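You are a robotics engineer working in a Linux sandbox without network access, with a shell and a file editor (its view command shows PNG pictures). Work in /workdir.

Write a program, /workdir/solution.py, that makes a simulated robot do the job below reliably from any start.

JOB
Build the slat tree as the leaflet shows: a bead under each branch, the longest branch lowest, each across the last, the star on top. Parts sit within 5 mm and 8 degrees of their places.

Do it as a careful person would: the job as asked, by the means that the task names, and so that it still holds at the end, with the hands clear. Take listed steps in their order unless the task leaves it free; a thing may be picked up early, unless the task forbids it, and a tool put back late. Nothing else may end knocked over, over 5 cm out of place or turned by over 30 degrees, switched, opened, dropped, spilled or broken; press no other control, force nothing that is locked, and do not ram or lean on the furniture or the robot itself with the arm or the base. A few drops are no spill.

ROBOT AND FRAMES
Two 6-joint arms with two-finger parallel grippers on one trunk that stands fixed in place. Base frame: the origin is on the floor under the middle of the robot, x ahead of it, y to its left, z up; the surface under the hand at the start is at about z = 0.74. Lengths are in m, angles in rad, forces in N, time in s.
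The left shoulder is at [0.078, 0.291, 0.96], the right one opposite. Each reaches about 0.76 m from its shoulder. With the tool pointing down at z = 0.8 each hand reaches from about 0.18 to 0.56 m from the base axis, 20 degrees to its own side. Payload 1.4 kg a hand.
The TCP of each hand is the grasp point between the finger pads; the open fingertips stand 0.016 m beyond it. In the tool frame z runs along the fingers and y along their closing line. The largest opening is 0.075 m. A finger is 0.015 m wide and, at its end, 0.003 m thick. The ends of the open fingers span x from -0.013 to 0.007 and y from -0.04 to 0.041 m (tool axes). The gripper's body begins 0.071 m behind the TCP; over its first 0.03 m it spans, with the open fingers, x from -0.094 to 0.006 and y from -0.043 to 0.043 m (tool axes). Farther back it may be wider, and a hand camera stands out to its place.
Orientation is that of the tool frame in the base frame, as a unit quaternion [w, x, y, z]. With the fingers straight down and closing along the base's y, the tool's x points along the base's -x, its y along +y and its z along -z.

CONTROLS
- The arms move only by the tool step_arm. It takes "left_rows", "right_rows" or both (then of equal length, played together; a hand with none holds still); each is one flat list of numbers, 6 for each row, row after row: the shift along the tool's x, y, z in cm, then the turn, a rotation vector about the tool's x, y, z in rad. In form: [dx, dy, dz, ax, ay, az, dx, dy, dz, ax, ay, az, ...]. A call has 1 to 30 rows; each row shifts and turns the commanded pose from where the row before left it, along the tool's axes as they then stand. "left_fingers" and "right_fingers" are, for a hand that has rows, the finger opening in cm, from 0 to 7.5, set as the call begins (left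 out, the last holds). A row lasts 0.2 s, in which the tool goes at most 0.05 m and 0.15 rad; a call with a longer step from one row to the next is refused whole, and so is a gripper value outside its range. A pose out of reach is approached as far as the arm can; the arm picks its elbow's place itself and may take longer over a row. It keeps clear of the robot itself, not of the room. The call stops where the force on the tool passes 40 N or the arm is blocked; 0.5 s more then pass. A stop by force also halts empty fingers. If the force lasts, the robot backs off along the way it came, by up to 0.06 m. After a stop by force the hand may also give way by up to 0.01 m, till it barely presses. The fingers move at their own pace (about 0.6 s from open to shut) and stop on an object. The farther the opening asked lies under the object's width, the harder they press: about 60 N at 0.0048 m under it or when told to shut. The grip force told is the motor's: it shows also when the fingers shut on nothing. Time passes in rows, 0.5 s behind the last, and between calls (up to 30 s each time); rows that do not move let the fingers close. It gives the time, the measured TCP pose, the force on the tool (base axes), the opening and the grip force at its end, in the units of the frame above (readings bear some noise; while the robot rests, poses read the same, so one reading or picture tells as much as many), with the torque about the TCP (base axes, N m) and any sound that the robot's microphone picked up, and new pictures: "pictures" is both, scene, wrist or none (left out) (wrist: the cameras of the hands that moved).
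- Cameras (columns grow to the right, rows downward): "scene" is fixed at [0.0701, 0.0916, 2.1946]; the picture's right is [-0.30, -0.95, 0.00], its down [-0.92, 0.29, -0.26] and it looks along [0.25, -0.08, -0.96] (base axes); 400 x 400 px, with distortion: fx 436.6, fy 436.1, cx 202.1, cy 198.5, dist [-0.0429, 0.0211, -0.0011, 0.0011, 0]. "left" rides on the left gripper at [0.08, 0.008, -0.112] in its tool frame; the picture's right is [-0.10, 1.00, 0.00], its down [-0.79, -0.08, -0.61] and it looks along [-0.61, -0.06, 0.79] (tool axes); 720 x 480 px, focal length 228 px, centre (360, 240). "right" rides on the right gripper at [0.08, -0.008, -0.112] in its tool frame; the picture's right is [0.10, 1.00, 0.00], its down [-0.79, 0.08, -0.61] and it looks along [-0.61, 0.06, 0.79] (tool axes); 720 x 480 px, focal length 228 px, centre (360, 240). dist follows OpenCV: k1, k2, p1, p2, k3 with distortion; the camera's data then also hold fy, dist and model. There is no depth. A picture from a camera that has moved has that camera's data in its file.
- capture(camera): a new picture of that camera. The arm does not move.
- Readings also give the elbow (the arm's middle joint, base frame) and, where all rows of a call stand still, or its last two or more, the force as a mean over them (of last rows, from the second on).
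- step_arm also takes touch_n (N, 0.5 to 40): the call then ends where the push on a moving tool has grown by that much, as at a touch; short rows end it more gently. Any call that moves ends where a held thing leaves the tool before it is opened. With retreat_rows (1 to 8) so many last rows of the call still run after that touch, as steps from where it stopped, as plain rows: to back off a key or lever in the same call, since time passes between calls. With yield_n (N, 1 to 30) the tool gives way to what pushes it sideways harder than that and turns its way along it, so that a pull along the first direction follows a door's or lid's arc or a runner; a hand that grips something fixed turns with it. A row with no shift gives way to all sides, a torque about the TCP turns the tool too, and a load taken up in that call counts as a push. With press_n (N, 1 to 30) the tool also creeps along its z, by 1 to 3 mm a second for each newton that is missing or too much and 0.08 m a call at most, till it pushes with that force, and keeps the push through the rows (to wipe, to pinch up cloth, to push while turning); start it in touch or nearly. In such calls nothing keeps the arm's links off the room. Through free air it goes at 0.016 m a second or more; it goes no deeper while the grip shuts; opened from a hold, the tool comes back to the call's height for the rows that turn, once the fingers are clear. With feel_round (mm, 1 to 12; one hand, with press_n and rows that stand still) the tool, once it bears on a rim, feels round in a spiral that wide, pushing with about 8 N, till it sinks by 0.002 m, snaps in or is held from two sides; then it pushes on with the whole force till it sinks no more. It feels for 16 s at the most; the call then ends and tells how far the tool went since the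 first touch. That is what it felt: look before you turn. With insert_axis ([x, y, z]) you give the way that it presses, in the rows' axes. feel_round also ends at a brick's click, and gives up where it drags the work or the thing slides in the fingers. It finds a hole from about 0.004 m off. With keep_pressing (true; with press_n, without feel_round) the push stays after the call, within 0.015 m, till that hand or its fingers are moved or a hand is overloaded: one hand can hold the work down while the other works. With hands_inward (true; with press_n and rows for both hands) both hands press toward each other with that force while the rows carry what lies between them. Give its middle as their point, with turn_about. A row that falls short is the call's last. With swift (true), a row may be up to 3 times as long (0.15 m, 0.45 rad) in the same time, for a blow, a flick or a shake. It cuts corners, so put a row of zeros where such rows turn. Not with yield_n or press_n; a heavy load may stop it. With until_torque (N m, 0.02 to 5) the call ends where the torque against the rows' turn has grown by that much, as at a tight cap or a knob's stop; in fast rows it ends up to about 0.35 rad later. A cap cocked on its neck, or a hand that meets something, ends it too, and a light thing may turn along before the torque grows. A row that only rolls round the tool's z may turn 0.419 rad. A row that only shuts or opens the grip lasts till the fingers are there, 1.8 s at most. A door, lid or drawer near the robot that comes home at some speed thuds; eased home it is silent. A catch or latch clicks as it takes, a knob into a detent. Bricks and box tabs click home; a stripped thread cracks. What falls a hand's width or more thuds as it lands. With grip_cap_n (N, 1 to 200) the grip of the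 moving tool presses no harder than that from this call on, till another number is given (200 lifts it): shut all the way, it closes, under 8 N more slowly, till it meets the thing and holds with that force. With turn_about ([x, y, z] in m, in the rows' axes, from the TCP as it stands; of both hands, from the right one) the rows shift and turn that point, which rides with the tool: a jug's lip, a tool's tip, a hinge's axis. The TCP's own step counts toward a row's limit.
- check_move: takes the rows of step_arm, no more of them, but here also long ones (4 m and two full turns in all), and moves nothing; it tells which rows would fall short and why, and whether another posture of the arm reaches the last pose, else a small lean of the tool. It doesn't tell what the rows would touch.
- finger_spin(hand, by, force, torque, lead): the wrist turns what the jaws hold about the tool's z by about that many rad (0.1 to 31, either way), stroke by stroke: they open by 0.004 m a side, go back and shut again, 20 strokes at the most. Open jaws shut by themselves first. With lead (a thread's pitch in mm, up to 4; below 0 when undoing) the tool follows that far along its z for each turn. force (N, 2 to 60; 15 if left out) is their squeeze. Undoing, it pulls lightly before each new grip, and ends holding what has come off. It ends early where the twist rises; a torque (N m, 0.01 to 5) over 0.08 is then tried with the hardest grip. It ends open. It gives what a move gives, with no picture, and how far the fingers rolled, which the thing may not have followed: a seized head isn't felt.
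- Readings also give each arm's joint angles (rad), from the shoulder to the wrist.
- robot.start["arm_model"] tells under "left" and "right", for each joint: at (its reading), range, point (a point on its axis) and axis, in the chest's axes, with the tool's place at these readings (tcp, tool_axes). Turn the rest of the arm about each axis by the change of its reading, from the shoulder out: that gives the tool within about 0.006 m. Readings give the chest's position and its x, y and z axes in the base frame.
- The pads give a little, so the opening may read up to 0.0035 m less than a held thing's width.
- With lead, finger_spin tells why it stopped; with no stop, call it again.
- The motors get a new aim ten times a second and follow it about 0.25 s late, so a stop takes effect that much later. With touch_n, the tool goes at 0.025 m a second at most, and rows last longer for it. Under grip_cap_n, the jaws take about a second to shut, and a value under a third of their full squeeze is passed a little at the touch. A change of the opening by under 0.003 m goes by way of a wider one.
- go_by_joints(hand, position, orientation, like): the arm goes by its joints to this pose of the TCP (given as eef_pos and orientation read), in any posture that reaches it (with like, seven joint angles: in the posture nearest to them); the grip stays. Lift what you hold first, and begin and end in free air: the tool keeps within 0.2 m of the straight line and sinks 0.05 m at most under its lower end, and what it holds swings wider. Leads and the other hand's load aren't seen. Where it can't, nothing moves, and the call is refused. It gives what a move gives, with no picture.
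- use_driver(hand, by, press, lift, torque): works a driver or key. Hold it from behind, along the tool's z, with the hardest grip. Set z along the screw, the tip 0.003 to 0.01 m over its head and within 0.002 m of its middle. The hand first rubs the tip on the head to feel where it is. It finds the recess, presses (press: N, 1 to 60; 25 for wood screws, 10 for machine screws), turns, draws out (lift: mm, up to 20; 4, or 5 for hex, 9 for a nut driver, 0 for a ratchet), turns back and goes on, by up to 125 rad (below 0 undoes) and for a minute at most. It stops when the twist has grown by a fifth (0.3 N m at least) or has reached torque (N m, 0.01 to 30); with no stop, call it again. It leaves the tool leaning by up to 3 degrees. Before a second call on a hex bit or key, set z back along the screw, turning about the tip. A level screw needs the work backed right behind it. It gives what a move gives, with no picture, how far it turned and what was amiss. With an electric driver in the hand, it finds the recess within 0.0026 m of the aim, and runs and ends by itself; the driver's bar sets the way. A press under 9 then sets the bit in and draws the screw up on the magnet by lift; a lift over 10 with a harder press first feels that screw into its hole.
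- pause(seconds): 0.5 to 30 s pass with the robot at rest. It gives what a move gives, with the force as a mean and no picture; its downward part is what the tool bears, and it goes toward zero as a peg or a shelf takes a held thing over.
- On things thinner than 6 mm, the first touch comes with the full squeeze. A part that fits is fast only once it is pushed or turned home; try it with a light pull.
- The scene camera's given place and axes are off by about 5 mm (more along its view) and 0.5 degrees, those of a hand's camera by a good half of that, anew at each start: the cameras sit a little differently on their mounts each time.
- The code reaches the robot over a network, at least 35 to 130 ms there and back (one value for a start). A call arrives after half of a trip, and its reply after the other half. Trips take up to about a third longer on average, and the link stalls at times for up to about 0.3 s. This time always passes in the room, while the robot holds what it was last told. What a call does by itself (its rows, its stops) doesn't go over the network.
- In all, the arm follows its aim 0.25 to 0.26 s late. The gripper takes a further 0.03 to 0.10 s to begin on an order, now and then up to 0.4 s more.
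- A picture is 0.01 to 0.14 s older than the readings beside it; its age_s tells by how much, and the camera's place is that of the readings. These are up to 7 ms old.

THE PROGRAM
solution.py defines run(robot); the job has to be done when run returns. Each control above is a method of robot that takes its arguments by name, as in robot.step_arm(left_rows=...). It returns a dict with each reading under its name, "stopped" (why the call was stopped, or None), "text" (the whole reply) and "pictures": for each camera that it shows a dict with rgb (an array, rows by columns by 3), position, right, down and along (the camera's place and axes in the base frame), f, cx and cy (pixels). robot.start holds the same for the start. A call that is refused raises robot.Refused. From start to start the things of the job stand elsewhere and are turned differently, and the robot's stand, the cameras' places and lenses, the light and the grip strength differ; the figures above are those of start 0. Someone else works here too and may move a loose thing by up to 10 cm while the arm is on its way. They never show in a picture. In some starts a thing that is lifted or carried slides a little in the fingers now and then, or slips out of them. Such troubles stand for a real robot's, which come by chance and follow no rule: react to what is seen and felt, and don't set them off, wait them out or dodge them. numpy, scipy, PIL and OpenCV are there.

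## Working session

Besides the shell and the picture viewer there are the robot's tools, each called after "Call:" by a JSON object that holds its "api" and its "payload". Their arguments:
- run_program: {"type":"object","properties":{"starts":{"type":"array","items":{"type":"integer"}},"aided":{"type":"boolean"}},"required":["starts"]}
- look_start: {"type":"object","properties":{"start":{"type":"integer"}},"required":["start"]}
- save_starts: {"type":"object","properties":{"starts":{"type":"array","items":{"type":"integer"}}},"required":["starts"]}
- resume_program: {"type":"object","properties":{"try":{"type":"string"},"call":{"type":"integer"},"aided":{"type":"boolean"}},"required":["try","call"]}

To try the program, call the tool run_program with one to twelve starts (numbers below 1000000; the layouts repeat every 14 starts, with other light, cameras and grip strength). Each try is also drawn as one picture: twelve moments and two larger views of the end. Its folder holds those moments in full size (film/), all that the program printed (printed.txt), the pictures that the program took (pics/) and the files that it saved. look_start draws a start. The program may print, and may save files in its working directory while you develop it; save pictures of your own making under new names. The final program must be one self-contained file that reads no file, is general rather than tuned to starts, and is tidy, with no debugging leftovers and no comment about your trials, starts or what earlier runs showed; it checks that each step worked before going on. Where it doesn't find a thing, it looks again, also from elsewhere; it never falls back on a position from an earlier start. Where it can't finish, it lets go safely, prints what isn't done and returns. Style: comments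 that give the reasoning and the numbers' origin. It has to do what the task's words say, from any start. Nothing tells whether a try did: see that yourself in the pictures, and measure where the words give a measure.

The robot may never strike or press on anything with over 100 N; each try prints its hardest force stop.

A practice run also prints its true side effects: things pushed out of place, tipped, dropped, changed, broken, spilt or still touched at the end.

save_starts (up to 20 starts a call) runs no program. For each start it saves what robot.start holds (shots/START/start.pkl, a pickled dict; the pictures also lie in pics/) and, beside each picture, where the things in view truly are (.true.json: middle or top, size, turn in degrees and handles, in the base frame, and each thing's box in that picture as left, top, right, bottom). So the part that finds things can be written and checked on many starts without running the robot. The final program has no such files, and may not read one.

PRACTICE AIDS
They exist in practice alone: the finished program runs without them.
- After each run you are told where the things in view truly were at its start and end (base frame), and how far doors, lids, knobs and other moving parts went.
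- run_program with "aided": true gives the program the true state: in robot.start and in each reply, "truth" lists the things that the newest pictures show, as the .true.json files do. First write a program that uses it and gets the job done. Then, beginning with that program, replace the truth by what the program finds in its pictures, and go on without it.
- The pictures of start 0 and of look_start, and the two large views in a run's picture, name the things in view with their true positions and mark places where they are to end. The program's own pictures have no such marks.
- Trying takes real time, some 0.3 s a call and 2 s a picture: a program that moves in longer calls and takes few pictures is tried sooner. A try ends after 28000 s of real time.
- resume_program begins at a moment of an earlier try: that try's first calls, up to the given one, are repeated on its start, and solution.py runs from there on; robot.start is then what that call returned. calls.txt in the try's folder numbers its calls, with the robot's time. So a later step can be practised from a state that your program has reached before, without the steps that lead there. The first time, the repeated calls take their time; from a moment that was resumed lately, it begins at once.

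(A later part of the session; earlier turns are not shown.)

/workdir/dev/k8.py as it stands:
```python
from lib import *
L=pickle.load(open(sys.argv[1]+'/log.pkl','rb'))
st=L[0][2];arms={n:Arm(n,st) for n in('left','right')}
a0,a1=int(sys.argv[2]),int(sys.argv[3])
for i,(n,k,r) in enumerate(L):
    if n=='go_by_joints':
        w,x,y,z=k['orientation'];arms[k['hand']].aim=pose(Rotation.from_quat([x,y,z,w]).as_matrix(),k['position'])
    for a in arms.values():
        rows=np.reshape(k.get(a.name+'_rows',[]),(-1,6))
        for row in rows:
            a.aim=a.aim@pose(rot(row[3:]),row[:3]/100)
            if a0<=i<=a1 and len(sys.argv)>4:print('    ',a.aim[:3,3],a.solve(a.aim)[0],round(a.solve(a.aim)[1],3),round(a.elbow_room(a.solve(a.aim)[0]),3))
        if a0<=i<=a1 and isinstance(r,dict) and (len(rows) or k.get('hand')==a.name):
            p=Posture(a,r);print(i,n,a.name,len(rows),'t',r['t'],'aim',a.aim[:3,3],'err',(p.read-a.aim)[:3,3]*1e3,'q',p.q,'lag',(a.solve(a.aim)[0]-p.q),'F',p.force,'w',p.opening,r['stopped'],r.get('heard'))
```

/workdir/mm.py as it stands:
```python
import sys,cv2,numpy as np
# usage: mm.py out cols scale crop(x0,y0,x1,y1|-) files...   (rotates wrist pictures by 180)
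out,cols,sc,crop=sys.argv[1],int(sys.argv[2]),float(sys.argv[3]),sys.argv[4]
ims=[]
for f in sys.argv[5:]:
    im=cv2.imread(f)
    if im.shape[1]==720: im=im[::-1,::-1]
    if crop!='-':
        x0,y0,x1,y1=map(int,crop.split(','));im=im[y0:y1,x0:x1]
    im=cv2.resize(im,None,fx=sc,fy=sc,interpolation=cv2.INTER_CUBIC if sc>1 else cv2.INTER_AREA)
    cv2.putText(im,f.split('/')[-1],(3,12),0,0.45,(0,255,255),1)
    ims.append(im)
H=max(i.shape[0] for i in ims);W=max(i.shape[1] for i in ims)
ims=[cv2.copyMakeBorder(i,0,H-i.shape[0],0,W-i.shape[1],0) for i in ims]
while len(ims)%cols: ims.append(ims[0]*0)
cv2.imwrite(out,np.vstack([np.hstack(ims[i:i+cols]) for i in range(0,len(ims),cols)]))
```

Call:
{"api": "run_program", "payload": {"starts": [28,29,30,31,32,33,34,35,36,37,38,39]}}

```text
start 28: the program ran to its end; ended at 1054 s after 546 calls; force stops 0; side effects: none; picture: runs/024_start28/film.png
truly, at the start (base frame, m): log slice stand middle [0.518, 0.029, 0.758], turned -176.0 degrees; square tree trunk middle [0.435, -0.256, 0.749], turned -87.0 degrees; tree bead middle [0.292, -0.122, 0.748], turned 94.0 degrees; tree branch middle [0.377, 0.33, 0.75], turned -86.0 degrees; tree bead middle [0.311, 0.038, 0.748], turned 173.0 degrees; tree branch middle [0.519, 0.144, 0.746], turned 177.0 degrees; tree bead middle [0.333, -0.324, 0.752], turned -24.0 degrees; tree branch middle [0.269, 0.272, 0.75], turned -86.0 degrees; tree bead middle [0.348, -0.029, 0.748], turned -113.0 degrees; tree branch middle [0.671, 0.334, 0.746], turned -55.0 degrees; tree bead middle [0.355, -0.147, 0.748], turned -111.0 degrees; tree branch middle [0.251, 0.049, 0.746], turned -113.0 degrees; tree bead middle [0.35, -0.382, 0.752], turned 177.0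 degrees; tree branch middle [0.301, 0.394, 0.75], turned 43.0 degrees; tree bead middle [0.55, -0.412, 0.752], turned -91.0 degrees; tree branch middle [0.329, 0.487, 0.746], turned -63.0 degrees
truly, at the end (base frame, m): log slice stand middle [0.519, 0.029, 0.758], turned -176.0 degrees; tree bead middle [0.519, 0.029, 0.895], turned 136.0 degrees; tree branch middle [0.519, 0.029, 0.798], turned -176.0 degrees; tree bead middle [0.519, 0.029, 0.867], turned -103.0 degrees; tree branch middle [0.519, 0.029, 0.826], turned 94.0 degrees; tree bead middle [0.519, 0.029, 0.951], turned -43.0 degrees; tree branch middle [0.519, 0.029, 0.853], turned -176.0 degrees; tree bead middle [0.519, 0.029, 0.784], turned -78.0 degrees; tree branch middle [0.519, 0.029, 0.881], turned -86.0 degrees; tree bead middle [0.519, 0.029, 0.812], turned -64.0 degrees; tree branch middle [0.519, 0.029, 0.909], turned 4.0 degrees; tree bead middle [0.518, 0.029, 0.923], turned -78.0 degrees; tree branch middle [0.518, 0.029, 0.937], turned -86.0 degrees; tree bead middle [0.519, 0.029, 0.839], turned -5.0 degrees; tree branch middle [0.518, 0.029, 0.965], turned -176.0 degrees; tree top star middle [0.519, 0.029, 1.002], turned 4.0 degrees
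Trying again: the 114 mm branch did not go on
Trying again: the 114 mm branch did not go on
Trying again: the 114 mm branch did not go on
The tree is built.

start 29: the program ran to its end; ended at 1236 s after 559 calls; force stops 1, the hardest at 45 N; side effects: none; picture: runs/024_start29/film.png
truly, at the start (base frame, m): log slice stand middle [0.4, 0.018, 0.758], turned -128.0 degrees; square tree trunk middle [0.463, -0.141, 0.749], turned -90.0 degrees; tree bead middle [0.274, -0.287, 0.748], turned -49.0 degrees; tree branch middle [0.433, 0.183, 0.746], turned -179.0 degrees; tree bead middle [0.329, -0.307, 0.752], turned -122.0 degrees; tree branch middle [0.708, 0.383, 0.746], turned -63.0 degrees; tree bead middle [0.545, -0.319, 0.752], turned -92.0 degrees; tree branch middle [0.333, 0.335, 0.75], turned -90.0 degrees; tree bead middle [0.264, -0.034, 0.748], turned -53.0 degrees; tree branch middle [0.542, 0.351, 0.75], turned -80.0 degrees; tree bead middle [0.559, -0.194, 0.752], turned -110.0 degrees; tree branch middle [0.598, 0.17, 0.746], turned 71.0 degrees; tree bead middle [0.383, -0.187, 0.752], turned 39.0 degrees; tree branch middle [0.456, 0.31, 0.75], turned 123.0 degrees; tree bead middle [0.408, -0.267, 0.752], turned 58.0 degrees; tree branch middle [0.558, 0.057, 0.746], turned -56.0 degrees
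truly, at the end (base frame, m): log slice stand middle [0.403, 0.02, 0.758], turned -128.0 degrees; square tree trunk middle [0.404, 0.02, 0.867], turned -38.0 degrees; tree bead middle [0.274, -0.287, 0.748], turned -49.0 degrees; tree branch middle [0.403, 0.02, 0.798], turned 142.0 degrees; tree bead middle [0.328, -0.307, 0.752], turned -122.0 degrees; tree branch middle [0.404, 0.02, 0.826], turned -128.0 degrees; tree bead middle [0.404, 0.019, 0.839], turned -33.0 degrees; tree branch middle [0.404, 0.02, 0.853], turned 142.0 degrees; tree bead middle [0.403, 0.02, 0.784], turned 167.0 degrees; tree branch middle [0.404, 0.02, 0.881], turned 52.0 degrees; tree bead middle [0.404, 0.02, 0.812], turned -126.0 degrees; tree branch middle [0.403, 0.018, 0.985], turned -41.0 degrees; tree bead middle [0.404, 0.02, 0.867], turned 76.0 degrees; tree branch middle [0.43, 0.389, 0.75], turned -24.0 degrees; tree bead middle [0.404, 0.02, 0.895], turned 13.0 degrees; tree branch middle [0.516, 0.028, 0.746], turned -68.0 degrees
Trying again: the right hand stopped in row 14 (right hand): the force on the tool passed its limit at 45 N (the readings are from after the stop); the commanded pose is now the measured one
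Trying again: there is no place to put the 92 mm branch down
92 mm branch: the right hand can't reach a pose
Trying again: the right hand can't reach a pose
Trying again: there is no place to put the 92 mm branch down
Trying again: there is no place to put the 92 mm branch down
Trying again: there is no place to put the 92 mm branch down
Trying again: there is no place to put the 92 mm branch down
Trying again: there is no place to put the 92 mm branch down
Trying again: there is no place to put the 92 mm branch down
Trying again: there is no place to put the 92 mm branch down
Trying again: there is no place to put the 92 mm branch down
Trying again: there is no place to put the 92 mm branch down
Trying again: there is no place to put the 92 mm branch down
Trying again: there is no place to put the 92 mm branch down
Trying again: there is no place to put the 92 mm branch down
Trying again: there is no place to put the 92 mm branch down
Trying again: there is no place to put the 92 mm branch down
Trying again: there is no place to put the 92 mm branch down
Not mounted: 92 mm branch, bead, 70 mm branch, bead, 48 mm branch, star

start 30: the program ran to its end; ended at 1308 s after 605 calls; force stops 0; side effects: none; picture: runs/024_start30/film.png
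truly, at the start (base frame, m): log slice stand middle [0.432, -0.081, 0.758], turned -90.0 degrees; square tree trunk middle [0.345, -0.3, 0.749], turned -90.0 degrees; tree bead middle [0.241, -0.133, 0.748], turned -87.0 degrees; tree branch middle [0.274, 0.243, 0.75], turned 105.0 degrees; tree bead middle [0.339, -0.486, 0.752], turned 179.0 degrees; tree branch middle [0.457, 0.275, 0.75], turned -90.0 degrees; tree bead middle [0.191, -0.148, 0.748], turned 115.0 degrees; tree branch middle [0.176, 0.201, 0.746], turned -91.0 degrees; tree branch middle [0.401, 0.295, 0.75], turned -90.0 degrees; tree branch middle [0.428, 0.15, 0.75], turned 5.0 degrees; tree bead middle [0.227, -0.218, 0.748], turned 61.0 degrees; tree branch middle [0.223, 0.414, 0.746], turned -145.0 degrees; tree bead middle [0.299, -0.367, 0.752], turned -1.0 degrees; tree branch middle [0.262, 0.019, 0.746], turned -134.0 degrees; tree top star middle [0.608, -0.356, 0.771], turned 38.0 degrees; tree branch tray middle [0.345, 0.235, 0.747], turned -90.0 degrees
truly, at the end (base frame, m): log slice stand middle [0.433, -0.081, 0.758], turned -90.0 degrees; tree bead middle [0.433, -0.08, 0.784], turned 104.0 degrees; tree branch middle [0.433, -0.081, 0.798], turned 0.0 degrees; tree bead middle [0.433, -0.081, 0.812], turned -137.0 degrees; tree branch middle [0.432, -0.08, 0.826], turned -90.0 degrees; tree bead middle [0.433, -0.078, 0.923], turned 51.0 degrees; tree branch middle [0.432, -0.079, 0.853], turned -180.0 degrees; tree bead middle [0.432, -0.079, 0.867], turned -118.0 degrees; tree branch middle [0.432, -0.079, 0.881], turned -89.0 degrees; tree bead middle [0.433, -0.078, 0.951], turned -142.0 degrees; tree branch middle [0.432, -0.078, 0.909], turned 0.0 degrees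; tree bead middle [0.432, -0.079, 0.895], turned 157.0 degrees; tree branch middle [0.432, -0.078, 0.937], turned -90.0 degrees; tree bead middle [0.432, -0.08, 0.839], turned 124.0 degrees; tree branch middle [0.432, -0.078, 0.965], turned 0.0 degrees; tree top star middle [0.432, -0.078, 1.002], turned 1.0 degrees
Trying again: the right hand missed the star
The tree is built.

start 31: the program ran to its end; ended at 1176 s after 573 calls; force stops 0; side effects: none; picture: runs/024_start31/film.png
truly, at the start (base frame, m): log slice stand middle [0.396, 0.017, 0.758], turned 97.0 degrees; square tree trunk middle [0.493, -0.316, 0.749], turned -86.0 degrees; tree bead middle [0.511, 0.019, 0.748], turned -87.0 degrees; tree branch middle [0.433, 0.302, 0.75], turned -85.0 degrees; tree bead middle [0.553, -0.189, 0.748], turned 58.0 degrees; tree branch middle [0.541, 0.351, 0.75], turned -85.0 degrees; tree bead middle [0.332, -0.149, 0.748], turned -31.0 degrees; tree branch middle [0.281, 0.035, 0.746], turned -85.0 degrees; tree bead middle [0.306, -0.092, 0.748], turned 21.0 degrees; tree branch middle [0.483, 0.366, 0.75], turned -85.0 degrees; tree bead middle [0.551, -0.112, 0.748], turned 139.0 degrees; tree branch middle [0.543, 0.226, 0.75], turned -152.0 degrees; tree bead middle [0.429, -0.099, 0.748], turned 151.0 degrees; tree branch middle [0.351, 0.4, 0.75], turned -158.0 degrees; tree bead middle [0.264, -0.286, 0.748], turned 47.0 degrees; tree branch middle [0.758, 0.25, 0.746], turned 5.0 degrees
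truly, at the end (base frame, m): log slice stand middle [0.407, 0.023, 0.758], turned 98.0 degrees; tree bead middle [0.406, 0.022, 0.784], turned -132.0 degrees; tree branch middle [0.406, 0.022, 0.798], turned -82.0 degrees; tree bead middle [0.406, 0.023, 0.867], turned 91.0 degrees; tree branch middle [0.406, 0.022, 0.826], turned -172.0 degrees; tree bead middle [0.406, 0.022, 0.812], turned 3.0 degrees; tree branch middle [0.406, 0.022, 0.853], turned -82.0 degrees; tree bead middle [0.406, 0.022, 0.923], turned -14.0 degrees; tree branch middle [0.406, 0.022, 0.881], turned -173.0 degrees; tree bead middle [0.406, 0.022, 0.839], turned 115.0 degrees; tree branch middle [0.406, 0.022, 0.909], turned 97.0 degrees; tree bead middle [0.406, 0.022, 0.895], turned 121.0 degrees; tree branch middle [0.406, 0.022, 0.937], turned -173.0 degrees; tree bead middle [0.406, 0.021, 0.951], turned 90.0 degrees; tree branch middle [0.406, 0.022, 0.965], turned -82.0 degrees; tree top star middle [0.406, 0.022, 1.002], turned 96.0 degrees
Trying again: the trunk did not go on
Trying again: the trunk did not go on
Trying again: the right hand missed the star
The tree is built.

start 32: the program ran to its end; ended at 1169 s after 550 calls; force stops 0; side effects: none; picture: runs/024_start32/film.png
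truly, at the start (base frame, m): log slice stand middle [0.44, -0.012, 0.758], turned 144.0 degrees; square tree trunk middle [0.408, -0.308, 0.749], turned -90.0 degrees; tree bead middle [0.476, -0.142, 0.748], turned -21.0 degrees; tree branch middle [0.653, 0.283, 0.746], turned 100.0 degrees; tree bead middle [0.252, -0.593, 0.748], turned -157.0 degrees; tree branch middle [0.507, 0.275, 0.75], turned -90.0 degrees; tree bead middle [0.286, -0.153, 0.748], turned -156.0 degrees; tree branch middle [0.291, 0.254, 0.75], turned -84.0 degrees; tree bead middle [0.568, -0.042, 0.748], turned 45.0 degrees; tree branch middle [0.412, 0.296, 0.75], turned -73.0 degrees; tree bead middle [0.225, -0.236, 0.748], turned -56.0 degrees; tree branch middle [0.451, 0.163, 0.75], turned -90.0 degrees; tree bead middle [0.454, -0.392, 0.752], turned 0.0 degrees; tree branch middle [0.385, 0.166, 0.75], turned 76.0 degrees; tree bead middle [0.285, -0.048, 0.748], turned -168.0 degrees; tree branch middle [0.357, 0.43, 0.746], turned -51.0 degrees
truly, at the end (base frame, m): log slice stand middle [0.446, -0.006, 0.758], turned 144.0 degrees; tree branch middle [0.445, -0.006, 0.798], turned 144.0 degrees; tree bead middle [0.442, -0.006, 0.923], turned -105.0 degrees; tree branch middle [0.445, -0.006, 0.826], turned 54.0 degrees; tree bead middle [0.444, -0.006, 0.867], turned -105.0 degrees; tree branch middle [0.444, -0.006, 0.853], turned -36.0 degrees; tree bead middle [0.446, -0.006, 0.784], turned 120.0 degrees; tree branch middle [0.443, -0.006, 0.881], turned 54.0 degrees; tree bead middle [0.442, -0.006, 0.951], turned 17.0 degrees; tree branch middle [0.443, -0.006, 0.909], turned -36.0 degrees; tree bead middle [0.444, -0.006, 0.839], turned -8.0 degrees; tree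 branch middle [0.442, -0.007, 0.937], turned 54.0 degrees; tree bead middle [0.443, -0.007, 0.895], turned 119.0 degrees; tree branch middle [0.442, -0.007, 0.965], turned -36.0 degrees; tree top star middle [0.442, -0.007, 1.002], turned 144.0 degrees; tree bead tray middle [0.407, -0.403, 0.747], turned -90.0 degrees
Trying again: the bead is no longer where it was
The tree is built.

start 33: the program ran to its end; ended at 1072 s after 537 calls; force stops 0; side effects: none; picture: runs/024_start33/film.png
truly, at the start (base frame, m): log slice stand middle [0.41, 0.001, 0.758], turned -7.0 degrees; square tree trunk middle [0.494, -0.148, 0.749], turned -90.0 degrees; tree bead middle [0.685, 0.133, 0.748], turned -42.0 degrees; tree branch middle [0.488, 0.354, 0.75], turned -93.0 degrees; tree bead middle [0.686, -0.335, 0.748], turned 131.0 degrees; tree branch middle [0.748, 0.389, 0.746], turned -67.0 degrees; tree bead middle [0.418, -0.319, 0.752], turned 104.0 degrees; tree branch middle [0.395, 0.366, 0.75], turned -146.0 degrees; tree bead middle [0.69, -0.009, 0.748], turned -66.0 degrees; tree branch middle [0.608, 0.361, 0.75], turned -78.0 degrees; tree bead middle [0.627, -0.24, 0.752], turned 131.0 degrees; tree branch middle [0.619, 0.07, 0.746], turned -173.0 degrees; tree bead middle [0.559, -0.29, 0.752], turned -29.0 degrees; tree branch middle [0.424, 0.56, 0.746], turned 126.0 degrees; tree bead middle [0.606, 0.004, 0.748], turned 51.0 degrees; tree branch middle [0.338, 0.155, 0.746], turned 66.0 degrees
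truly, at the end (base frame, m): log slice stand middle [0.41, 0.001, 0.758], turned -7.0 degrees; tree bead middle [0.41, 0.003, 0.867], turned -31.0 degrees; tree branch middle [0.41, 0.001, 0.798], turned 173.0 degrees; tree bead middle [0.41, 0.003, 0.923], turned -172.0 degrees; tree branch middle [0.41, 0.002, 0.826], turned -97.0 degrees; tree bead middle [0.41, 0.002, 0.839], turned 123.0 degrees; tree branch middle [0.41, 0.002, 0.853], turned 173.0 degrees; tree bead middle [0.41, 0.003, 0.951], turned -63.0 degrees; tree branch middle [0.41, 0.003, 0.881], turned -97.0 degrees; tree bead middle [0.41, 0.003, 0.895], turned 160.0 degrees; tree branch middle [0.41, 0.003, 0.909], turned 173.0 degrees; tree bead middle [0.41, 0.002, 0.812], turned 125.0 degrees; tree branch middle [0.41, 0.004, 0.937], turned 83.0 degrees; tree bead middle [0.41, 0.001, 0.784], turned 32.0 degrees; tree branch middle [0.41, 0.004, 0.965], turned -7.0 degrees; tree top star middle [0.41, 0.004, 1.002], turned 173.0 degrees
The tree is built.

start 34: the program ran to its end; ended at 1046 s after 499 calls; force stops 0; side effects: none; picture: runs/024_start34/film.png
truly, at the start (base frame, m): log slice stand middle [0.483, -0.013, 0.758], turned -167.0 degrees; square tree trunk middle [0.388, -0.218, 0.749], turned -92.0 degrees; tree bead middle [0.345, -0.345, 0.752], turned -179.0 degrees; tree branch middle [0.391, 0.351, 0.75], turned -86.0 degrees; tree bead middle [0.27, -0.378, 0.752], turned -85.0 degrees; tree branch middle [0.694, 0.408, 0.746], turned -122.0 degrees; tree bead middle [0.413, -0.339, 0.752], turned -28.0 degrees; tree branch middle [0.282, 0.294, 0.75], turned -86.0 degrees; tree bead middle [0.313, -0.111, 0.748], turned -44.0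 degrees; tree branch middle [0.335, 0.304, 0.75], turned -80.0 degrees; tree bead middle [0.269, 0.041, 0.748], turned -18.0 degrees; tree branch middle [0.334, 0.101, 0.746], turned -79.0 degrees; tree bead middle [0.601, -0.24, 0.748], turned -33.0 degrees; tree branch middle [0.459, 0.266, 0.75], turned 59.0 degrees; tree bead middle [0.502, -0.435, 0.752], turned 26.0 degrees; tree branch middle [0.25, 0.114, 0.746], turned 7.0 degrees
truly, at the end (base frame, m): log slice stand middle [0.484, -0.013, 0.758], turned -167.0 degrees; tree bead middle [0.482, -0.013, 0.867], turned -74.0 degrees; tree branch middle [0.483, -0.013, 0.798], turned 103.0 degrees; tree bead middle [0.481, -0.013, 0.923], turned 52.0 degrees; tree branch middle [0.483, -0.013, 0.826], turned -167.0 degrees; tree bead middle [0.482, -0.013, 0.839], turned 85.0 degrees; tree branch middle [0.482, -0.013, 0.853], turned -77.0 degrees; tree bead middle [0.484, -0.013, 0.784], turned 38.0 degrees; tree branch middle [0.482, -0.013, 0.881], turned -167.0 degrees; tree bead middle [0.482, -0.012, 0.895], turned 56.0 degrees; tree branch middle [0.481, -0.013, 0.909], turned -77.0 degrees; tree bead middle [0.483, -0.013, 0.812], turned -4.0 degrees; tree branch middle [0.481, -0.013, 0.937], turned 13.0 degrees; tree bead middle [0.48, -0.014, 0.951], turned -29.0 degrees; tree branch middle [0.48, -0.013, 0.965], turned -77.0 degrees; tree top star middle [0.48, -0.013, 1.002], turned 103.0 degrees
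The tree is built.

start 35: the program ran to its end; ended at 980 s after 481 calls; force stops 0; side effects: none; picture: runs/024_start35/film.png
truly, at the start (base frame, m): log slice stand middle [0.355, 0.065, 0.758], turned 12.0 degrees; square tree trunk middle [0.445, -0.25, 0.749], turned -90.0 degrees; tree bead middle [0.691, -0.275, 0.748], turned -174.0 degrees; tree branch middle [0.397, 0.246, 0.75], turned 47.0 degrees; tree bead middle [0.301, -0.546, 0.748], turned 84.0 degrees; tree branch middle [0.555, 0.259, 0.75], turned 84.0 degrees; tree bead middle [0.405, -0.132, 0.748], turned 177.0 degrees; tree branch middle [0.536, 0.075, 0.746], turned -110.0 degrees; tree bead middle [0.597, -0.09, 0.748], turned 176.0 degrees; tree branch middle [0.497, 0.364, 0.75], turned -92.0 degrees; tree bead middle [0.269, -0.425, 0.748], turned 156.0 degrees; tree branch middle [0.493, 0.232, 0.75], turned -92.0 degrees; tree bead middle [0.266, -0.335, 0.748], turned 35.0 degrees; tree branch middle [0.369, 0.372, 0.75], turned -25.0 degrees; tree bead middle [0.322, -0.115, 0.748], turned 166.0 degrees; tree branch middle [0.75, 0.253, 0.746], turned 26.0 degrees
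truly, at the end (base frame, m): log slice stand middle [0.356, 0.068, 0.758], turned 12.0 degrees; tree bead middle [0.355, 0.068, 0.867], turned -114.0 degrees; tree branch middle [0.356, 0.068, 0.798], turned -78.0 degrees; tree bead middle [0.356, 0.069, 0.895], turned 137.0 degrees; tree branch middle [0.356, 0.068, 0.826], turned 12.0 degrees; tree bead middle [0.356, 0.069, 0.839], turned -83.0 degrees; tree branch middle [0.356, 0.068, 0.853], turned -78.0 degrees; tree bead middle [0.356, 0.068, 0.812], turned -163.0 degrees; tree branch middle [0.355, 0.069, 0.881], turned -168.0 degrees; tree bead middle [0.355, 0.069, 0.923], turned -167.0 degrees; tree branch middle [0.355, 0.069, 0.909], turned -78.0 degrees; tree bead middle [0.356, 0.069, 0.951], turned 23.0 degrees; tree branch middle [0.355, 0.069, 0.937], turned 11.0 degrees; tree bead middle [0.355, 0.068, 0.784], turned 108.0 degrees; tree branch middle [0.355, 0.069, 0.965], turned -78.0 degrees; tree top star middle [0.355, 0.069, 1.002], turned 100.0 degrees
The tree is built.

start 36: the program ran to its end; ended at 2757 s after 1199 calls; force stops 0; side effects: none; picture: runs/024_start36/film.png
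truly, at the start (base frame, m): log slice stand middle [0.461, -0.004, 0.758], turned -13.0 degrees; square tree trunk middle [0.495, -0.15, 0.749], turned -90.0 degrees; tree bead middle [0.346, -0.02, 0.748], turned 2.0 degrees; tree branch middle [0.669, 0.055, 0.746], turned 85.0 degrees; tree bead middle [0.502, -0.41, 0.748], turned -98.0 degrees; tree branch middle [0.607, 0.425, 0.75], turned -90.0 degrees; tree bead middle [0.35, -0.433, 0.748], turned 77.0 degrees; tree branch middle [0.345, 0.137, 0.746], turned -99.0 degrees; tree bead middle [0.738, -0.226, 0.748], turned 68.0 degrees; tree branch middle [0.581, 0.608, 0.746], turned -12.0 degrees; tree bead middle [0.482, -0.197, 0.752], turned 57.0 degrees; tree branch middle [0.601, 0.201, 0.746], turned -106.0 degrees; tree bead middle [0.313, -0.17, 0.748], turned 52.0 degrees; tree branch middle [0.318, 0.445, 0.746], turned -74.0 degrees; tree bead middle [0.599, -0.041, 0.748], turned -106.0 degrees; tree branch middle [0.498, 0.195, 0.746], turned 72.0 degrees
truly, at the end (base frame, m): log slice stand middle [0.524, 0.002, 0.758], turned -13.0 degrees; square tree trunk middle [0.524, 0.003, 0.867], turned -103.0 degrees; tree bead middle [0.524, 0.002, 0.784], turned 24.0 degrees; tree branch middle [0.524, 0.002, 0.798], turned 167.0 degrees; tree bead middle [0.524, 0.003, 0.839], turned 14.0 degrees; tree branch middle [0.524, 0.003, 0.826], turned -103.0 degrees; tree bead middle [0.524, 0.003, 0.867], turned 77.0 degrees; tree branch middle [0.524, 0.003, 0.853], turned -13.0 degrees; tree bead middle [0.523, 0.004, 0.895], turned 115.0 degrees; tree branch middle [0.524, 0.004, 0.881], turned 77.0 degrees; tree bead middle [0.523, 0.003, 0.812], turned 122.0 degrees; tree branch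 middle [0.523, 0.004, 0.909], turned 168.0 degrees; tree bead middle [0.524, 0.004, 0.923], turned 13.0 degrees; tree branch middle [0.524, 0.004, 0.937], turned -103.0 degrees; tree bead middle [0.616, -0.051, 0.752], turned -111.0 degrees; tree branch middle [0.498, 0.195, 0.746], turned 72.0 degrees
Trying again: the stand is no longer where it was
Trying again: no bead is to be seen
Trying again: no bead is to be seen
Trying again: no bead is to be seen
Trying again: no bead is to be seen
Trying again: no hand gets at the bead
Trying again: no bead is to be seen
Trying again: no bead is to be seen
Trying again: no bead is to be seen
Trying again: no hand gets at the bead
Trying again: no bead is to be seen
Trying again: no bead is to be seen
Trying again: no hand gets at the bead
Trying again: no bead is to be seen
Trying again: no bead is to be seen
Trying again: no bead is to be seen
Trying again: no bead is to be seen
Trying again: no bead is to be seen
Not mounted: bead, 48 mm branch, star

start 37: the program ran to its end; ended at 1118 s after 555 calls; force stops 0; side effects: none; picture: runs/024_start37/film.png
truly, at the start (base frame, m): log slice stand middle [0.487, 0.0, 0.758], turned 91.0 degrees; square tree trunk middle [0.415, -0.2, 0.749], turned -90.0 degrees; tree bead middle [0.378, -0.463, 0.748], turned 25.0 degrees; tree branch middle [0.281, -0.039, 0.746], turned 85.0 degrees; tree bead middle [0.432, -0.116, 0.748], turned 148.0 degrees; tree branch middle [0.323, 0.339, 0.75], turned -92.0 degrees; tree bead middle [0.707, -0.339, 0.748], turned 6.0 degrees; tree branch middle [0.447, 0.392, 0.75], turned -90.0 degrees; tree bead middle [0.434, -0.469, 0.748], turned 55.0 degrees; tree branch middle [0.219, 0.532, 0.746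], turned 78.0 degrees; tree bead middle [0.214, -0.332, 0.748], turned 113.0 degrees; tree branch middle [0.435, 0.527, 0.746], turned -4.0 degrees; tree bead middle [0.278, -0.488, 0.748], turned 80.0 degrees; tree branch middle [0.392, 0.116, 0.746], turned 131.0 degrees; tree bead middle [0.358, -0.001, 0.748], turned -126.0 degrees; tree branch middle [0.382, 0.385, 0.75], turned 155.0 degrees
truly, at the end (base frame, m): log slice stand middle [0.488, 0.002, 0.758], turned 89.0 degrees; tree bead middle [0.486, 0.002, 0.867], turned 143.0 degrees; tree branch middle [0.488, 0.002, 0.798], turned 179.0 degrees; tree bead middle [0.487, 0.002, 0.812], turned 171.0 degrees; tree branch middle [0.487, 0.002, 0.826], turned -91.0 degrees; tree bead middle [0.485, 0.002, 0.923], turned 83.0 degrees; tree branch middle [0.487, 0.002, 0.853], turned 179.0 degrees; tree bead middle [0.487, 0.002, 0.839], turned 159.0 degrees; tree branch middle [0.486, 0.003, 0.881], turned -91.0 degrees; tree bead middle [0.485, 0.003, 0.951], turned 67.0 degrees; tree branch middle [0.486, 0.003, 0.909], turned -1.0 degrees; tree bead middle [0.486, 0.003, 0.895], turned -138.0 degrees; tree branch middle [0.485, 0.003, 0.937], turned 89.0 degrees; tree bead middle [0.488, 0.002, 0.784], turned 144.0 degrees; tree branch middle [0.485, 0.003, 0.965], turned 179.0 degrees; tree top star middle [0.485, 0.002, 1.002], turned 179.0 degrees
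Trying again: the 114 mm branch is no longer where it was
The tree is built.

start 38: the program ran to its end; ended at 973 s after 466 calls; force stops 0; side effects: none; picture: runs/024_start38/film.png
truly, at the start (base frame, m): log slice stand middle [0.44, 0.027, 0.758], turned -2.0 degrees; square tree trunk middle [0.545, -0.2, 0.749], turned -90.0 degrees; tree bead middle [0.457, -0.083, 0.748], turned 96.0 degrees; tree branch middle [0.56, 0.4, 0.75], turned -89.0 degrees; tree bead middle [0.515, -0.089, 0.748], turned -15.0 degrees; tree branch middle [0.368, 0.356, 0.746], turned -86.0 degrees; tree bead middle [0.492, -0.291, 0.752], turned 19.0 degrees; tree branch middle [0.462, 0.385, 0.75], turned 51.0 degrees; tree bead middle [0.601, -0.327, 0.752], turned 179.0 degrees; tree branch middle [0.647, 0.465, 0.75], turned 171.0 degrees; tree bead middle [0.365, -0.271, 0.748], turned -164.0 degrees; tree branch middle [0.655, 0.127, 0.746], turned -61.0 degrees; tree bead middle [0.502, -0.398, 0.752], turned 167.0 degrees; tree branch middle [0.572, 0.167, 0.746], turned -2.0 degrees; tree bead middle [0.629, -0.278, 0.752], turned 101.0 degrees; tree branch middle [0.455, 0.144, 0.746], turned -177.0 degrees
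truly, at the end (base frame, m): log slice stand middle [0.441, 0.028, 0.758], turned -1.0 degrees; tree bead middle [0.441, 0.028, 0.784], turned 170.0 degrees; tree branch middle [0.441, 0.028, 0.798], turned 179.0 degrees; tree bead middle [0.441, 0.029, 0.812], turned -54.0 degrees; tree branch middle [0.441, 0.029, 0.826], turned 89.0 degrees; tree bead middle [0.44, 0.03, 0.895], turned 18.0 degrees; tree branch middle [0.44, 0.029, 0.853], turned -1.0 degrees; tree bead middle [0.441, 0.03, 0.867], turned -88.0 degrees; tree branch middle [0.44, 0.03, 0.881], turned 88.0 degrees; tree bead middle [0.439, 0.03, 0.951], turned -94.0 degrees; tree branch middle [0.44, 0.03, 0.909], turned -2.0 degrees; tree bead middle [0.44, 0.03, 0.923], turned -95.0 degrees; tree branch middle [0.439, 0.031, 0.937], turned -91.0 degrees; tree bead middle [0.441, 0.029, 0.839], turned 176.0 degrees; tree branch middle [0.439, 0.031, 0.965], turned 179.0 degrees; tree top star middle [0.439, 0.031, 1.002], turned -2.0 degrees
The tree is built.

start 39: the program ran to its end; ended at 1237 s after 588 calls; force stops 0; side effects: none; picture: runs/024_start39/film.png
truly, at the start (base frame, m): log slice stand middle [0.386, -0.182, 0.758], turned 63.0 degrees; square tree trunk middle [0.395, -0.35, 0.749], turned -90.0 degrees; tree bead middle [0.264, -0.44, 0.752], turned 178.0 degrees; tree branch middle [0.296, -0.031, 0.746], turned -16.0 degrees; tree bead middle [0.324, -0.623, 0.748], turned -32.0 degrees; tree branch middle [0.507, 0.225, 0.75], turned -90.0 degrees; tree bead middle [0.554, -0.267, 0.748], turned 92.0 degrees; tree branch middle [0.283, 0.135, 0.75], turned -90.0 degrees; tree bead middle [0.245, -0.181, 0.748], turned -63.0 degrees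; tree branch middle [0.617, 0.208, 0.746], turned -41.0 degrees; tree bead middle [0.218, -0.472, 0.748], turned 120.0 degrees; tree branch middle [0.532, -0.106, 0.746], turned 7.0 degrees; tree bead middle [0.253, -0.253, 0.748], turned 135.0 degrees; tree branch middle [0.335, 0.25, 0.75], turned 18.0 degrees; tree bead middle [0.512, -0.54, 0.752], turned -163.0 degrees; tree branch middle [0.212, 0.255, 0.746], turned 104.0 degrees
truly, at the end (base frame, m): log slice stand middle [0.478, -0.197, 0.758], turned 71.0 degrees; tree bead middle [0.476, -0.197, 0.923], turned 169.0 degrees; tree branch middle [0.478, -0.197, 0.798], turned -19.0 degrees; tree bead middle [0.477, -0.197, 0.839], turned 26.0 degrees; tree branch middle [0.477, -0.197, 0.826], turned -109.0 degrees; tree bead middle [0.478, -0.197, 0.784], turned 34.0 degrees; tree branch middle [0.477, -0.197, 0.853], turned 161.0 degrees; tree bead middle [0.476, -0.197, 0.895], turned -129.0 degrees; tree branch middle [0.476, -0.197, 0.881], turned 71.0 degrees; tree bead middle [0.475, -0.197, 0.951], turned 134.0 degrees; tree branch middle [0.476, -0.197, 0.909], turned -18.0 degrees; tree bead middle [0.477, -0.197, 0.867], turned 39.0 degrees; tree branch middle [0.475, -0.197, 0.937], turned -108.0 degrees; tree bead middle [0.478, -0.197, 0.812], turned -69.0 degrees; tree branch middle [0.475, -0.197, 0.965], turned -19.0 degrees; tree top star middle [0.475, -0.197, 1.002], turned -17.0 degrees
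Trying again: the stand is no longer where it was
Trying again: the trunk did not go on
The tree is built.
```

```bash
cd /workdir; cp -r src src_024; cut -c1-230 runs/024_start29/log.txt | grep -v "sighted bead" | awk '/92 mm branch/ && !s {s=1} s{print; n++} n>75{exit}'
```

```text
[501 103s] push 92 mm branch left
[504 103s] before branch 0.90/130
[505 103s] settle [-1.04  0.45  3.59] [-7.8  1.2  3.4]
[506 103s] settle [-1.3   0.65  1.47] [ 0.6 -0.7  1.7]
[507 103s] settle [-0.92  0.91  1.57] [-0.1 -0.4  3.2]
[508 103s] settle [-0.13  0.62  0.26] [-8.   2.3  2.9]
[509 103s] tip down [ 3.96 -0.81  3.7 ] [-7.2  2.   4.7]
[510 103s] pulled [8.57 0.59 5.41] [ 7.1 -0.4 -1.6] goal [578.54 151.78 746.16] 70.7142
[514 103s] sighted 92 mm branch 0.9176 True [582.41 152.38 746.13] 71.972 [0. 0. 1.]
[514 103s] search 
[514 104s] take 92 mm branch right 52.0 2.2582
[520 105s] before branch 0.99/53
[521 105s] settle [3.11 0.7  2.33] [3.1 1.  2.1]
[522 105s] settle [1.94 0.58 0.53] [10.2  5.4 -0.4]
[523 105s] settle [1.31 0.68 0.63] [-5.6 -3.2  0.3]
[524 105s] width 0.0229 0.024
[526 105s] held branch 0.92/36
[526 105s] in hand 1 [-1.54  0.89 -1.92] [-0.99  0.12 -2.31]
[526 106s] put 92 mm branch 1.3615
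[530 107s] held branch 0.72/43
[530 107s] in hand 3 [ 7.75 -2.04  2.63] [ 2.67 14.52  1.87]
[533 107s] MISHAP the right hand stopped in row 14 (right hand): the force on the tool passed its limit at 45 N (the readings are from after the stop); the commanded pose is now the measured one
[534 107s] held branch 0.81/35
[534 107s] in hand 1 [-3.61 -1.26 -0.58] [ 6.96 -5.13 -2.1 ]
[534 108s] MISHAP there is no place to put the 92 mm branch down
[535 108s] held branch 0.78/36
[535 108s] in hand 1 [-0.26 -0.53  0.32] [ 1.5  -0.13  0.02]
[535 108s] mount 92 mm branch 2.1594
[535 108s] NO WATCH
[539 108s] tree stand 0.70/164 | trunk 0.92/162 | branch 0.65/45
[539 108s] off 0.02 [ 3.13 -5.42 -4.28] [0.11 0.77 1.7 ] [2.3 6.5 1.4]
[539 108s] MISHAP the right hand can't reach a pose
[540 108s] held branch 0.88/32
[540 108s] in hand 1 [-0.93  0.28  1.54] [-0.48  0.33 -0.72]
[540 109s] MISHAP there is no place to put the 92 mm branch down
[541 109s] held branch 0.92/31
[541 109s] in hand 1 [ 0.17 -0.18 -0.35] [-0.82 -0.21  0.03]
[541 110s] MISHAP there is no place to put the 92 mm branch down
[542 110s] held branch 0.89/30
[542 110s] in hand 1 [-0.51  0.35  0.97] [-0.29  0.23 -0.2 ]
[542 111s] MISHAP there is no place to put the 92 mm branch down
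[543 111s] held branch 0.93/31
[543 111s] in hand 1 [ 0.05 -0.43 -0.19] [ 0.47 -0.13 -0.  ]
[543 112s] MISHAP there is no place to put the 92 mm branch down
[544 112s] held branch 0.91/31
[544 112s] in hand 1 [ 0.17 -0.44 -0.27] [ 0.68  0.01 -0.25]
[544 113s] MISHAP there is no place to put the 92 mm branch down
[545 113s] held branch 0.89/31
[545 113s] in hand 1 [ 0.05  0.13 -0.01] [0.54 0.08 0.26]
[545 114s] MISHAP there is no place to put the 92 mm branch down
[546 114s] held branch 0.86/32
[546 114s] in hand 1 [ 0.01 -0.16 -0.04] [-0.13 -0.02 -0.01]
[546 115s] MISHAP there is no place to put the 92 mm branch down
[547 115s] held branch 0.89/32
[547 115s] in hand 1 [ 0.13 -0.07 -0.15] [ 0.   -0.01 -0.17]
[547 116s] MISHAP there is no place to put the 92 mm branch down
[548 116s] held branch 0.88/32
[548 116s] in hand 1 [-0.19 -0.15  0.21] [0.3  0.08 0.01]
[548 116s] MISHAP there is no place to put the 92 mm branch down
[549 116s] held branch 0.87/31
[549 116s] in hand 1 [-0.77  0.27  1.24] [0.4  0.06 0.02]
[549 117s] MISHAP there is no place to put the 92 mm branch down
[550 117s] held branch 0.89/31
[550 117s] in hand 1 [-0.69  0.42  1.27] [-0.16  0.21 -0.12]
[550 118s] MISHAP there is no place to put the 92 mm branch down
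[551 118s] held branch 0.88/30
[551 118s] in hand 1 [ 0.42  0.12 -0.77] [-0.76 -0.24  0.53]
[551 119s] MISHAP there is no place to put the 92 mm branch down
[552 119s] held branch 0.85/32
[552 119s] in hand 1 [-0.51  0.65  0.95] [ 1.14  0.34 -0.28]
[552 120s] MISHAP there is no place to put the 92 mm branch down
[553 120s] held branch 0.89/30
[553 120s] in hand 1 [ 0.14 -0.6  -0.39] [-0.4  -0.27  0.11]
[553 121s] MISHAP there is no place to put the 92 mm branch down
[554 121s] held branch 0.88/31
[554 121s] in hand 1 [ 0.25 -0.78 -0.42] [ 0.62 -0.03 -0.31]
```

View /workdir/runs/024_start29/film.png

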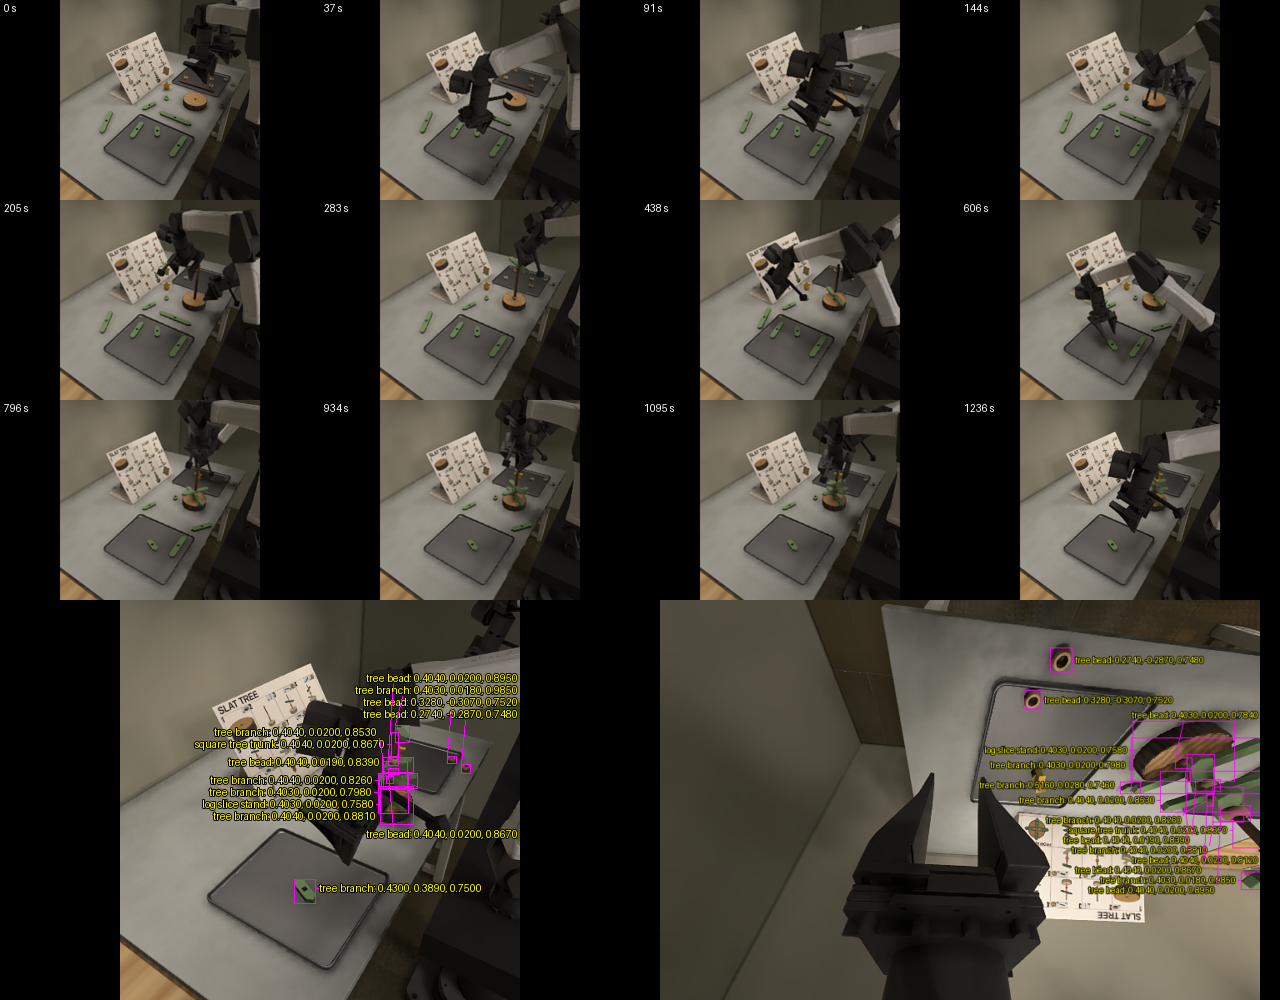

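```bash
cd /workdir && python3 mm.py v1.png 3 0.9 - runs/024_start29/show_0{520_before,526_held,530_held,534_held,535_held,540_held}.jpg; cd dev; python3 k8.py ../runs/024_start29 524 540 | cut -c1-260
```

```text
524 step_arm right 4 t 1160.6 aim [0.563 0.131 0.772] err [3.828 0.967 1.301] q [ 0.605  1.294  0.853  0.108  1.061 -0.385] lag [ 0.003 -0.007  0.008  0.017  0.002 -0.007] F [11.9  5.5  0.6] w 0.0229 None None
525 step_arm right 9 t 1163.0 aim [0.561 0.11  0.806] err [-0.105 -2.495 -5.793] q [ 0.577  1.151  1.019  0.113  1.048 -0.402] lag [ 0.002 -0.013  0.015 -0.021 -0.01  -0.013] F [10.3  6.8 -3.8] w 0.023 None None
526 step_arm right 1 t 1163.8 aim [0.561 0.11  0.806] err [-0.105 -2.495 -5.693] q [ 0.577  1.151  1.019  0.113  1.048 -0.402] lag [ 0.002 -0.013  0.016 -0.022 -0.01  -0.013] F [ 9.7  6.6 -3.1] w 0.023 None None
527 go_by_joints right 0 t 1165.7 aim [0.561 0.107 0.8  ] err [-0.6  0.1 -1.4] q [ 0.577  1.154  1.017  0.116  1.046 -0.402] lag [-0.    -0.004  0.003 -0.003  0.002 -0.   ] F [ 4.7  3.3 -0.8] w 0.023 None None
528 step_arm right 22 t 1171.2 aim [0.525 0.069 1.279] err [ 2.703  0.226 -5.051] q [ 0.518  0.419  1.118 -0.189  1.036  0.124] lag [-0.001 -0.006  0.005 -0.02  -0.008  0.01 ] F [ 0.9  1.5 -2.2] w 0.023 None None
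529 step_arm right 25 t 1176.8 aim [0.327 0.298 0.808] err [0.056 3.574 2.377] q [ 1.176  1.082  1.158 -0.082  1.715  0.194] lag [ 0.    -0.005  0.015 -0.     0.012  0.01 ] F [0.2 1.5 1.9] w 0.023 None None
530 step_arm right 1 t 1177.6 aim [0.327 0.298 0.808] err [0.156 3.474 2.277] q [ 1.176  1.081  1.16  -0.086  1.716  0.194] lag [ 0.    -0.005  0.012  0.003  0.011  0.011] F [0.8 0.2 1. ] w 0.023 None None
531 step_arm right 15 t 1181.0 aim [0.34  0.315 0.787] err [-5.461 -6.027 12.757] q [ 1.167  1.113  1.307 -0.451  1.685  0.131] lag [-0.002  0.071  0.001 -0.16   0.002 -0.017] F [1.7 5.8 6.4] w 0.023 stopped in row 14 (right hand): the force on the tool passed
532 go_by_joints right 0 t 1181.8 aim [0.335 0.309 0.799] err [-0.2  0.6  1.2] q [ 1.167  1.111  1.307 -0.452  1.682  0.132] lag [ 0.     0.001  0.     0.002  0.003 -0.001] F [-1.1 -0.6  1.1] w 0.023 None None
533 step_arm right 10 t 1184.4 aim [0.327 0.295 0.815] err [0.351 3.154 1.737] q [ 1.176  1.041  1.48  -0.653  1.706  0.124] lag [ 0.    -0.006  0.013  0.002  0.005 -0.004] F [ 3.8  8.8 -2.3] w 0.023 None None
534 step_arm right 1 t 1185.2 aim [0.327 0.295 0.815] err [0.351 3.054 1.737] q [ 1.177  1.04   1.48  -0.651  1.708  0.124] lag [-0.    -0.006  0.013  0.     0.003 -0.004] F [ 4.3  7.6 -2.5] w 0.023 None None
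535 step_arm right 1 t 1187.0 aim [0.327 0.295 0.815] err [0.251 2.954 1.637] q [ 1.176  1.04   1.482 -0.654  1.706  0.124] lag [ 0.    -0.006  0.012  0.003  0.005 -0.004] F [ 3.8  5.6 -2.5] w 0.023 None None
536 step_arm left 2 t 1188.2 aim [0.299 0.423 0.982] err [-3.884 -1.564 -0.017] q [-0.476 -0.134  1.931  1.07   1.451 -0.475] lag [ 0.003  0.027 -0.025  0.011  0.001 -0.003] F [-5.2 -0.8 -3.2] w 0.0747 None None
537 step_arm right 25 t 1194.1 aim [0.416 0.05  1.149] err [-1.294  3.309  0.549] q [0.989 0.624 0.534 1.43  2.466 1.687] lag [-0.003 -0.005  0.012  0.001  0.011  0.005] F [-2.7 -5.8 -5.3] w 0.023 None None
538 step_arm right 10 t 1196.7 aim [0.366 0.047 1.024] err [-1.609 -0.846 -2.647] q [1.125 0.671 0.956 1.501 2.641 1.778] lag [ 0.001  0.003 -0.009  0.002  0.013  0.008] F [2.9 6.6 2.5] w 0.023 None None
539 step_arm left 1 t 1197.5 aim [0.299 0.423 0.982] err [-3.384 -1.364  0.383] q [-0.476 -0.134  1.929  1.069  1.45  -0.477] lag [ 0.003  0.027 -0.024  0.011  0.002 -0.001] F [-4.1 -0.9 -1.4] w 0.0747 None None
539 step_arm right 1 t 1197.5 aim [0.366 0.047 1.024] err [-1.309 -0.746 -2.447] q [1.125 0.674 0.95  1.506 2.641 1.782] lag [ 0.001  0.    -0.003 -0.002  0.013  0.004] F [2.3 6.5 1.4] w 0.023 None None
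540 step_arm right 1 t 1198.5 aim [0.366 0.047 1.024] err [-1.309 -0.746 -2.447] q [1.125 0.674 0.95  1.506 2.641 1.782] lag [ 0.001  0.    -0.003 -0.002  0.013  0.004] F [0.6 6.2 2.2] w 0.023 None None
```

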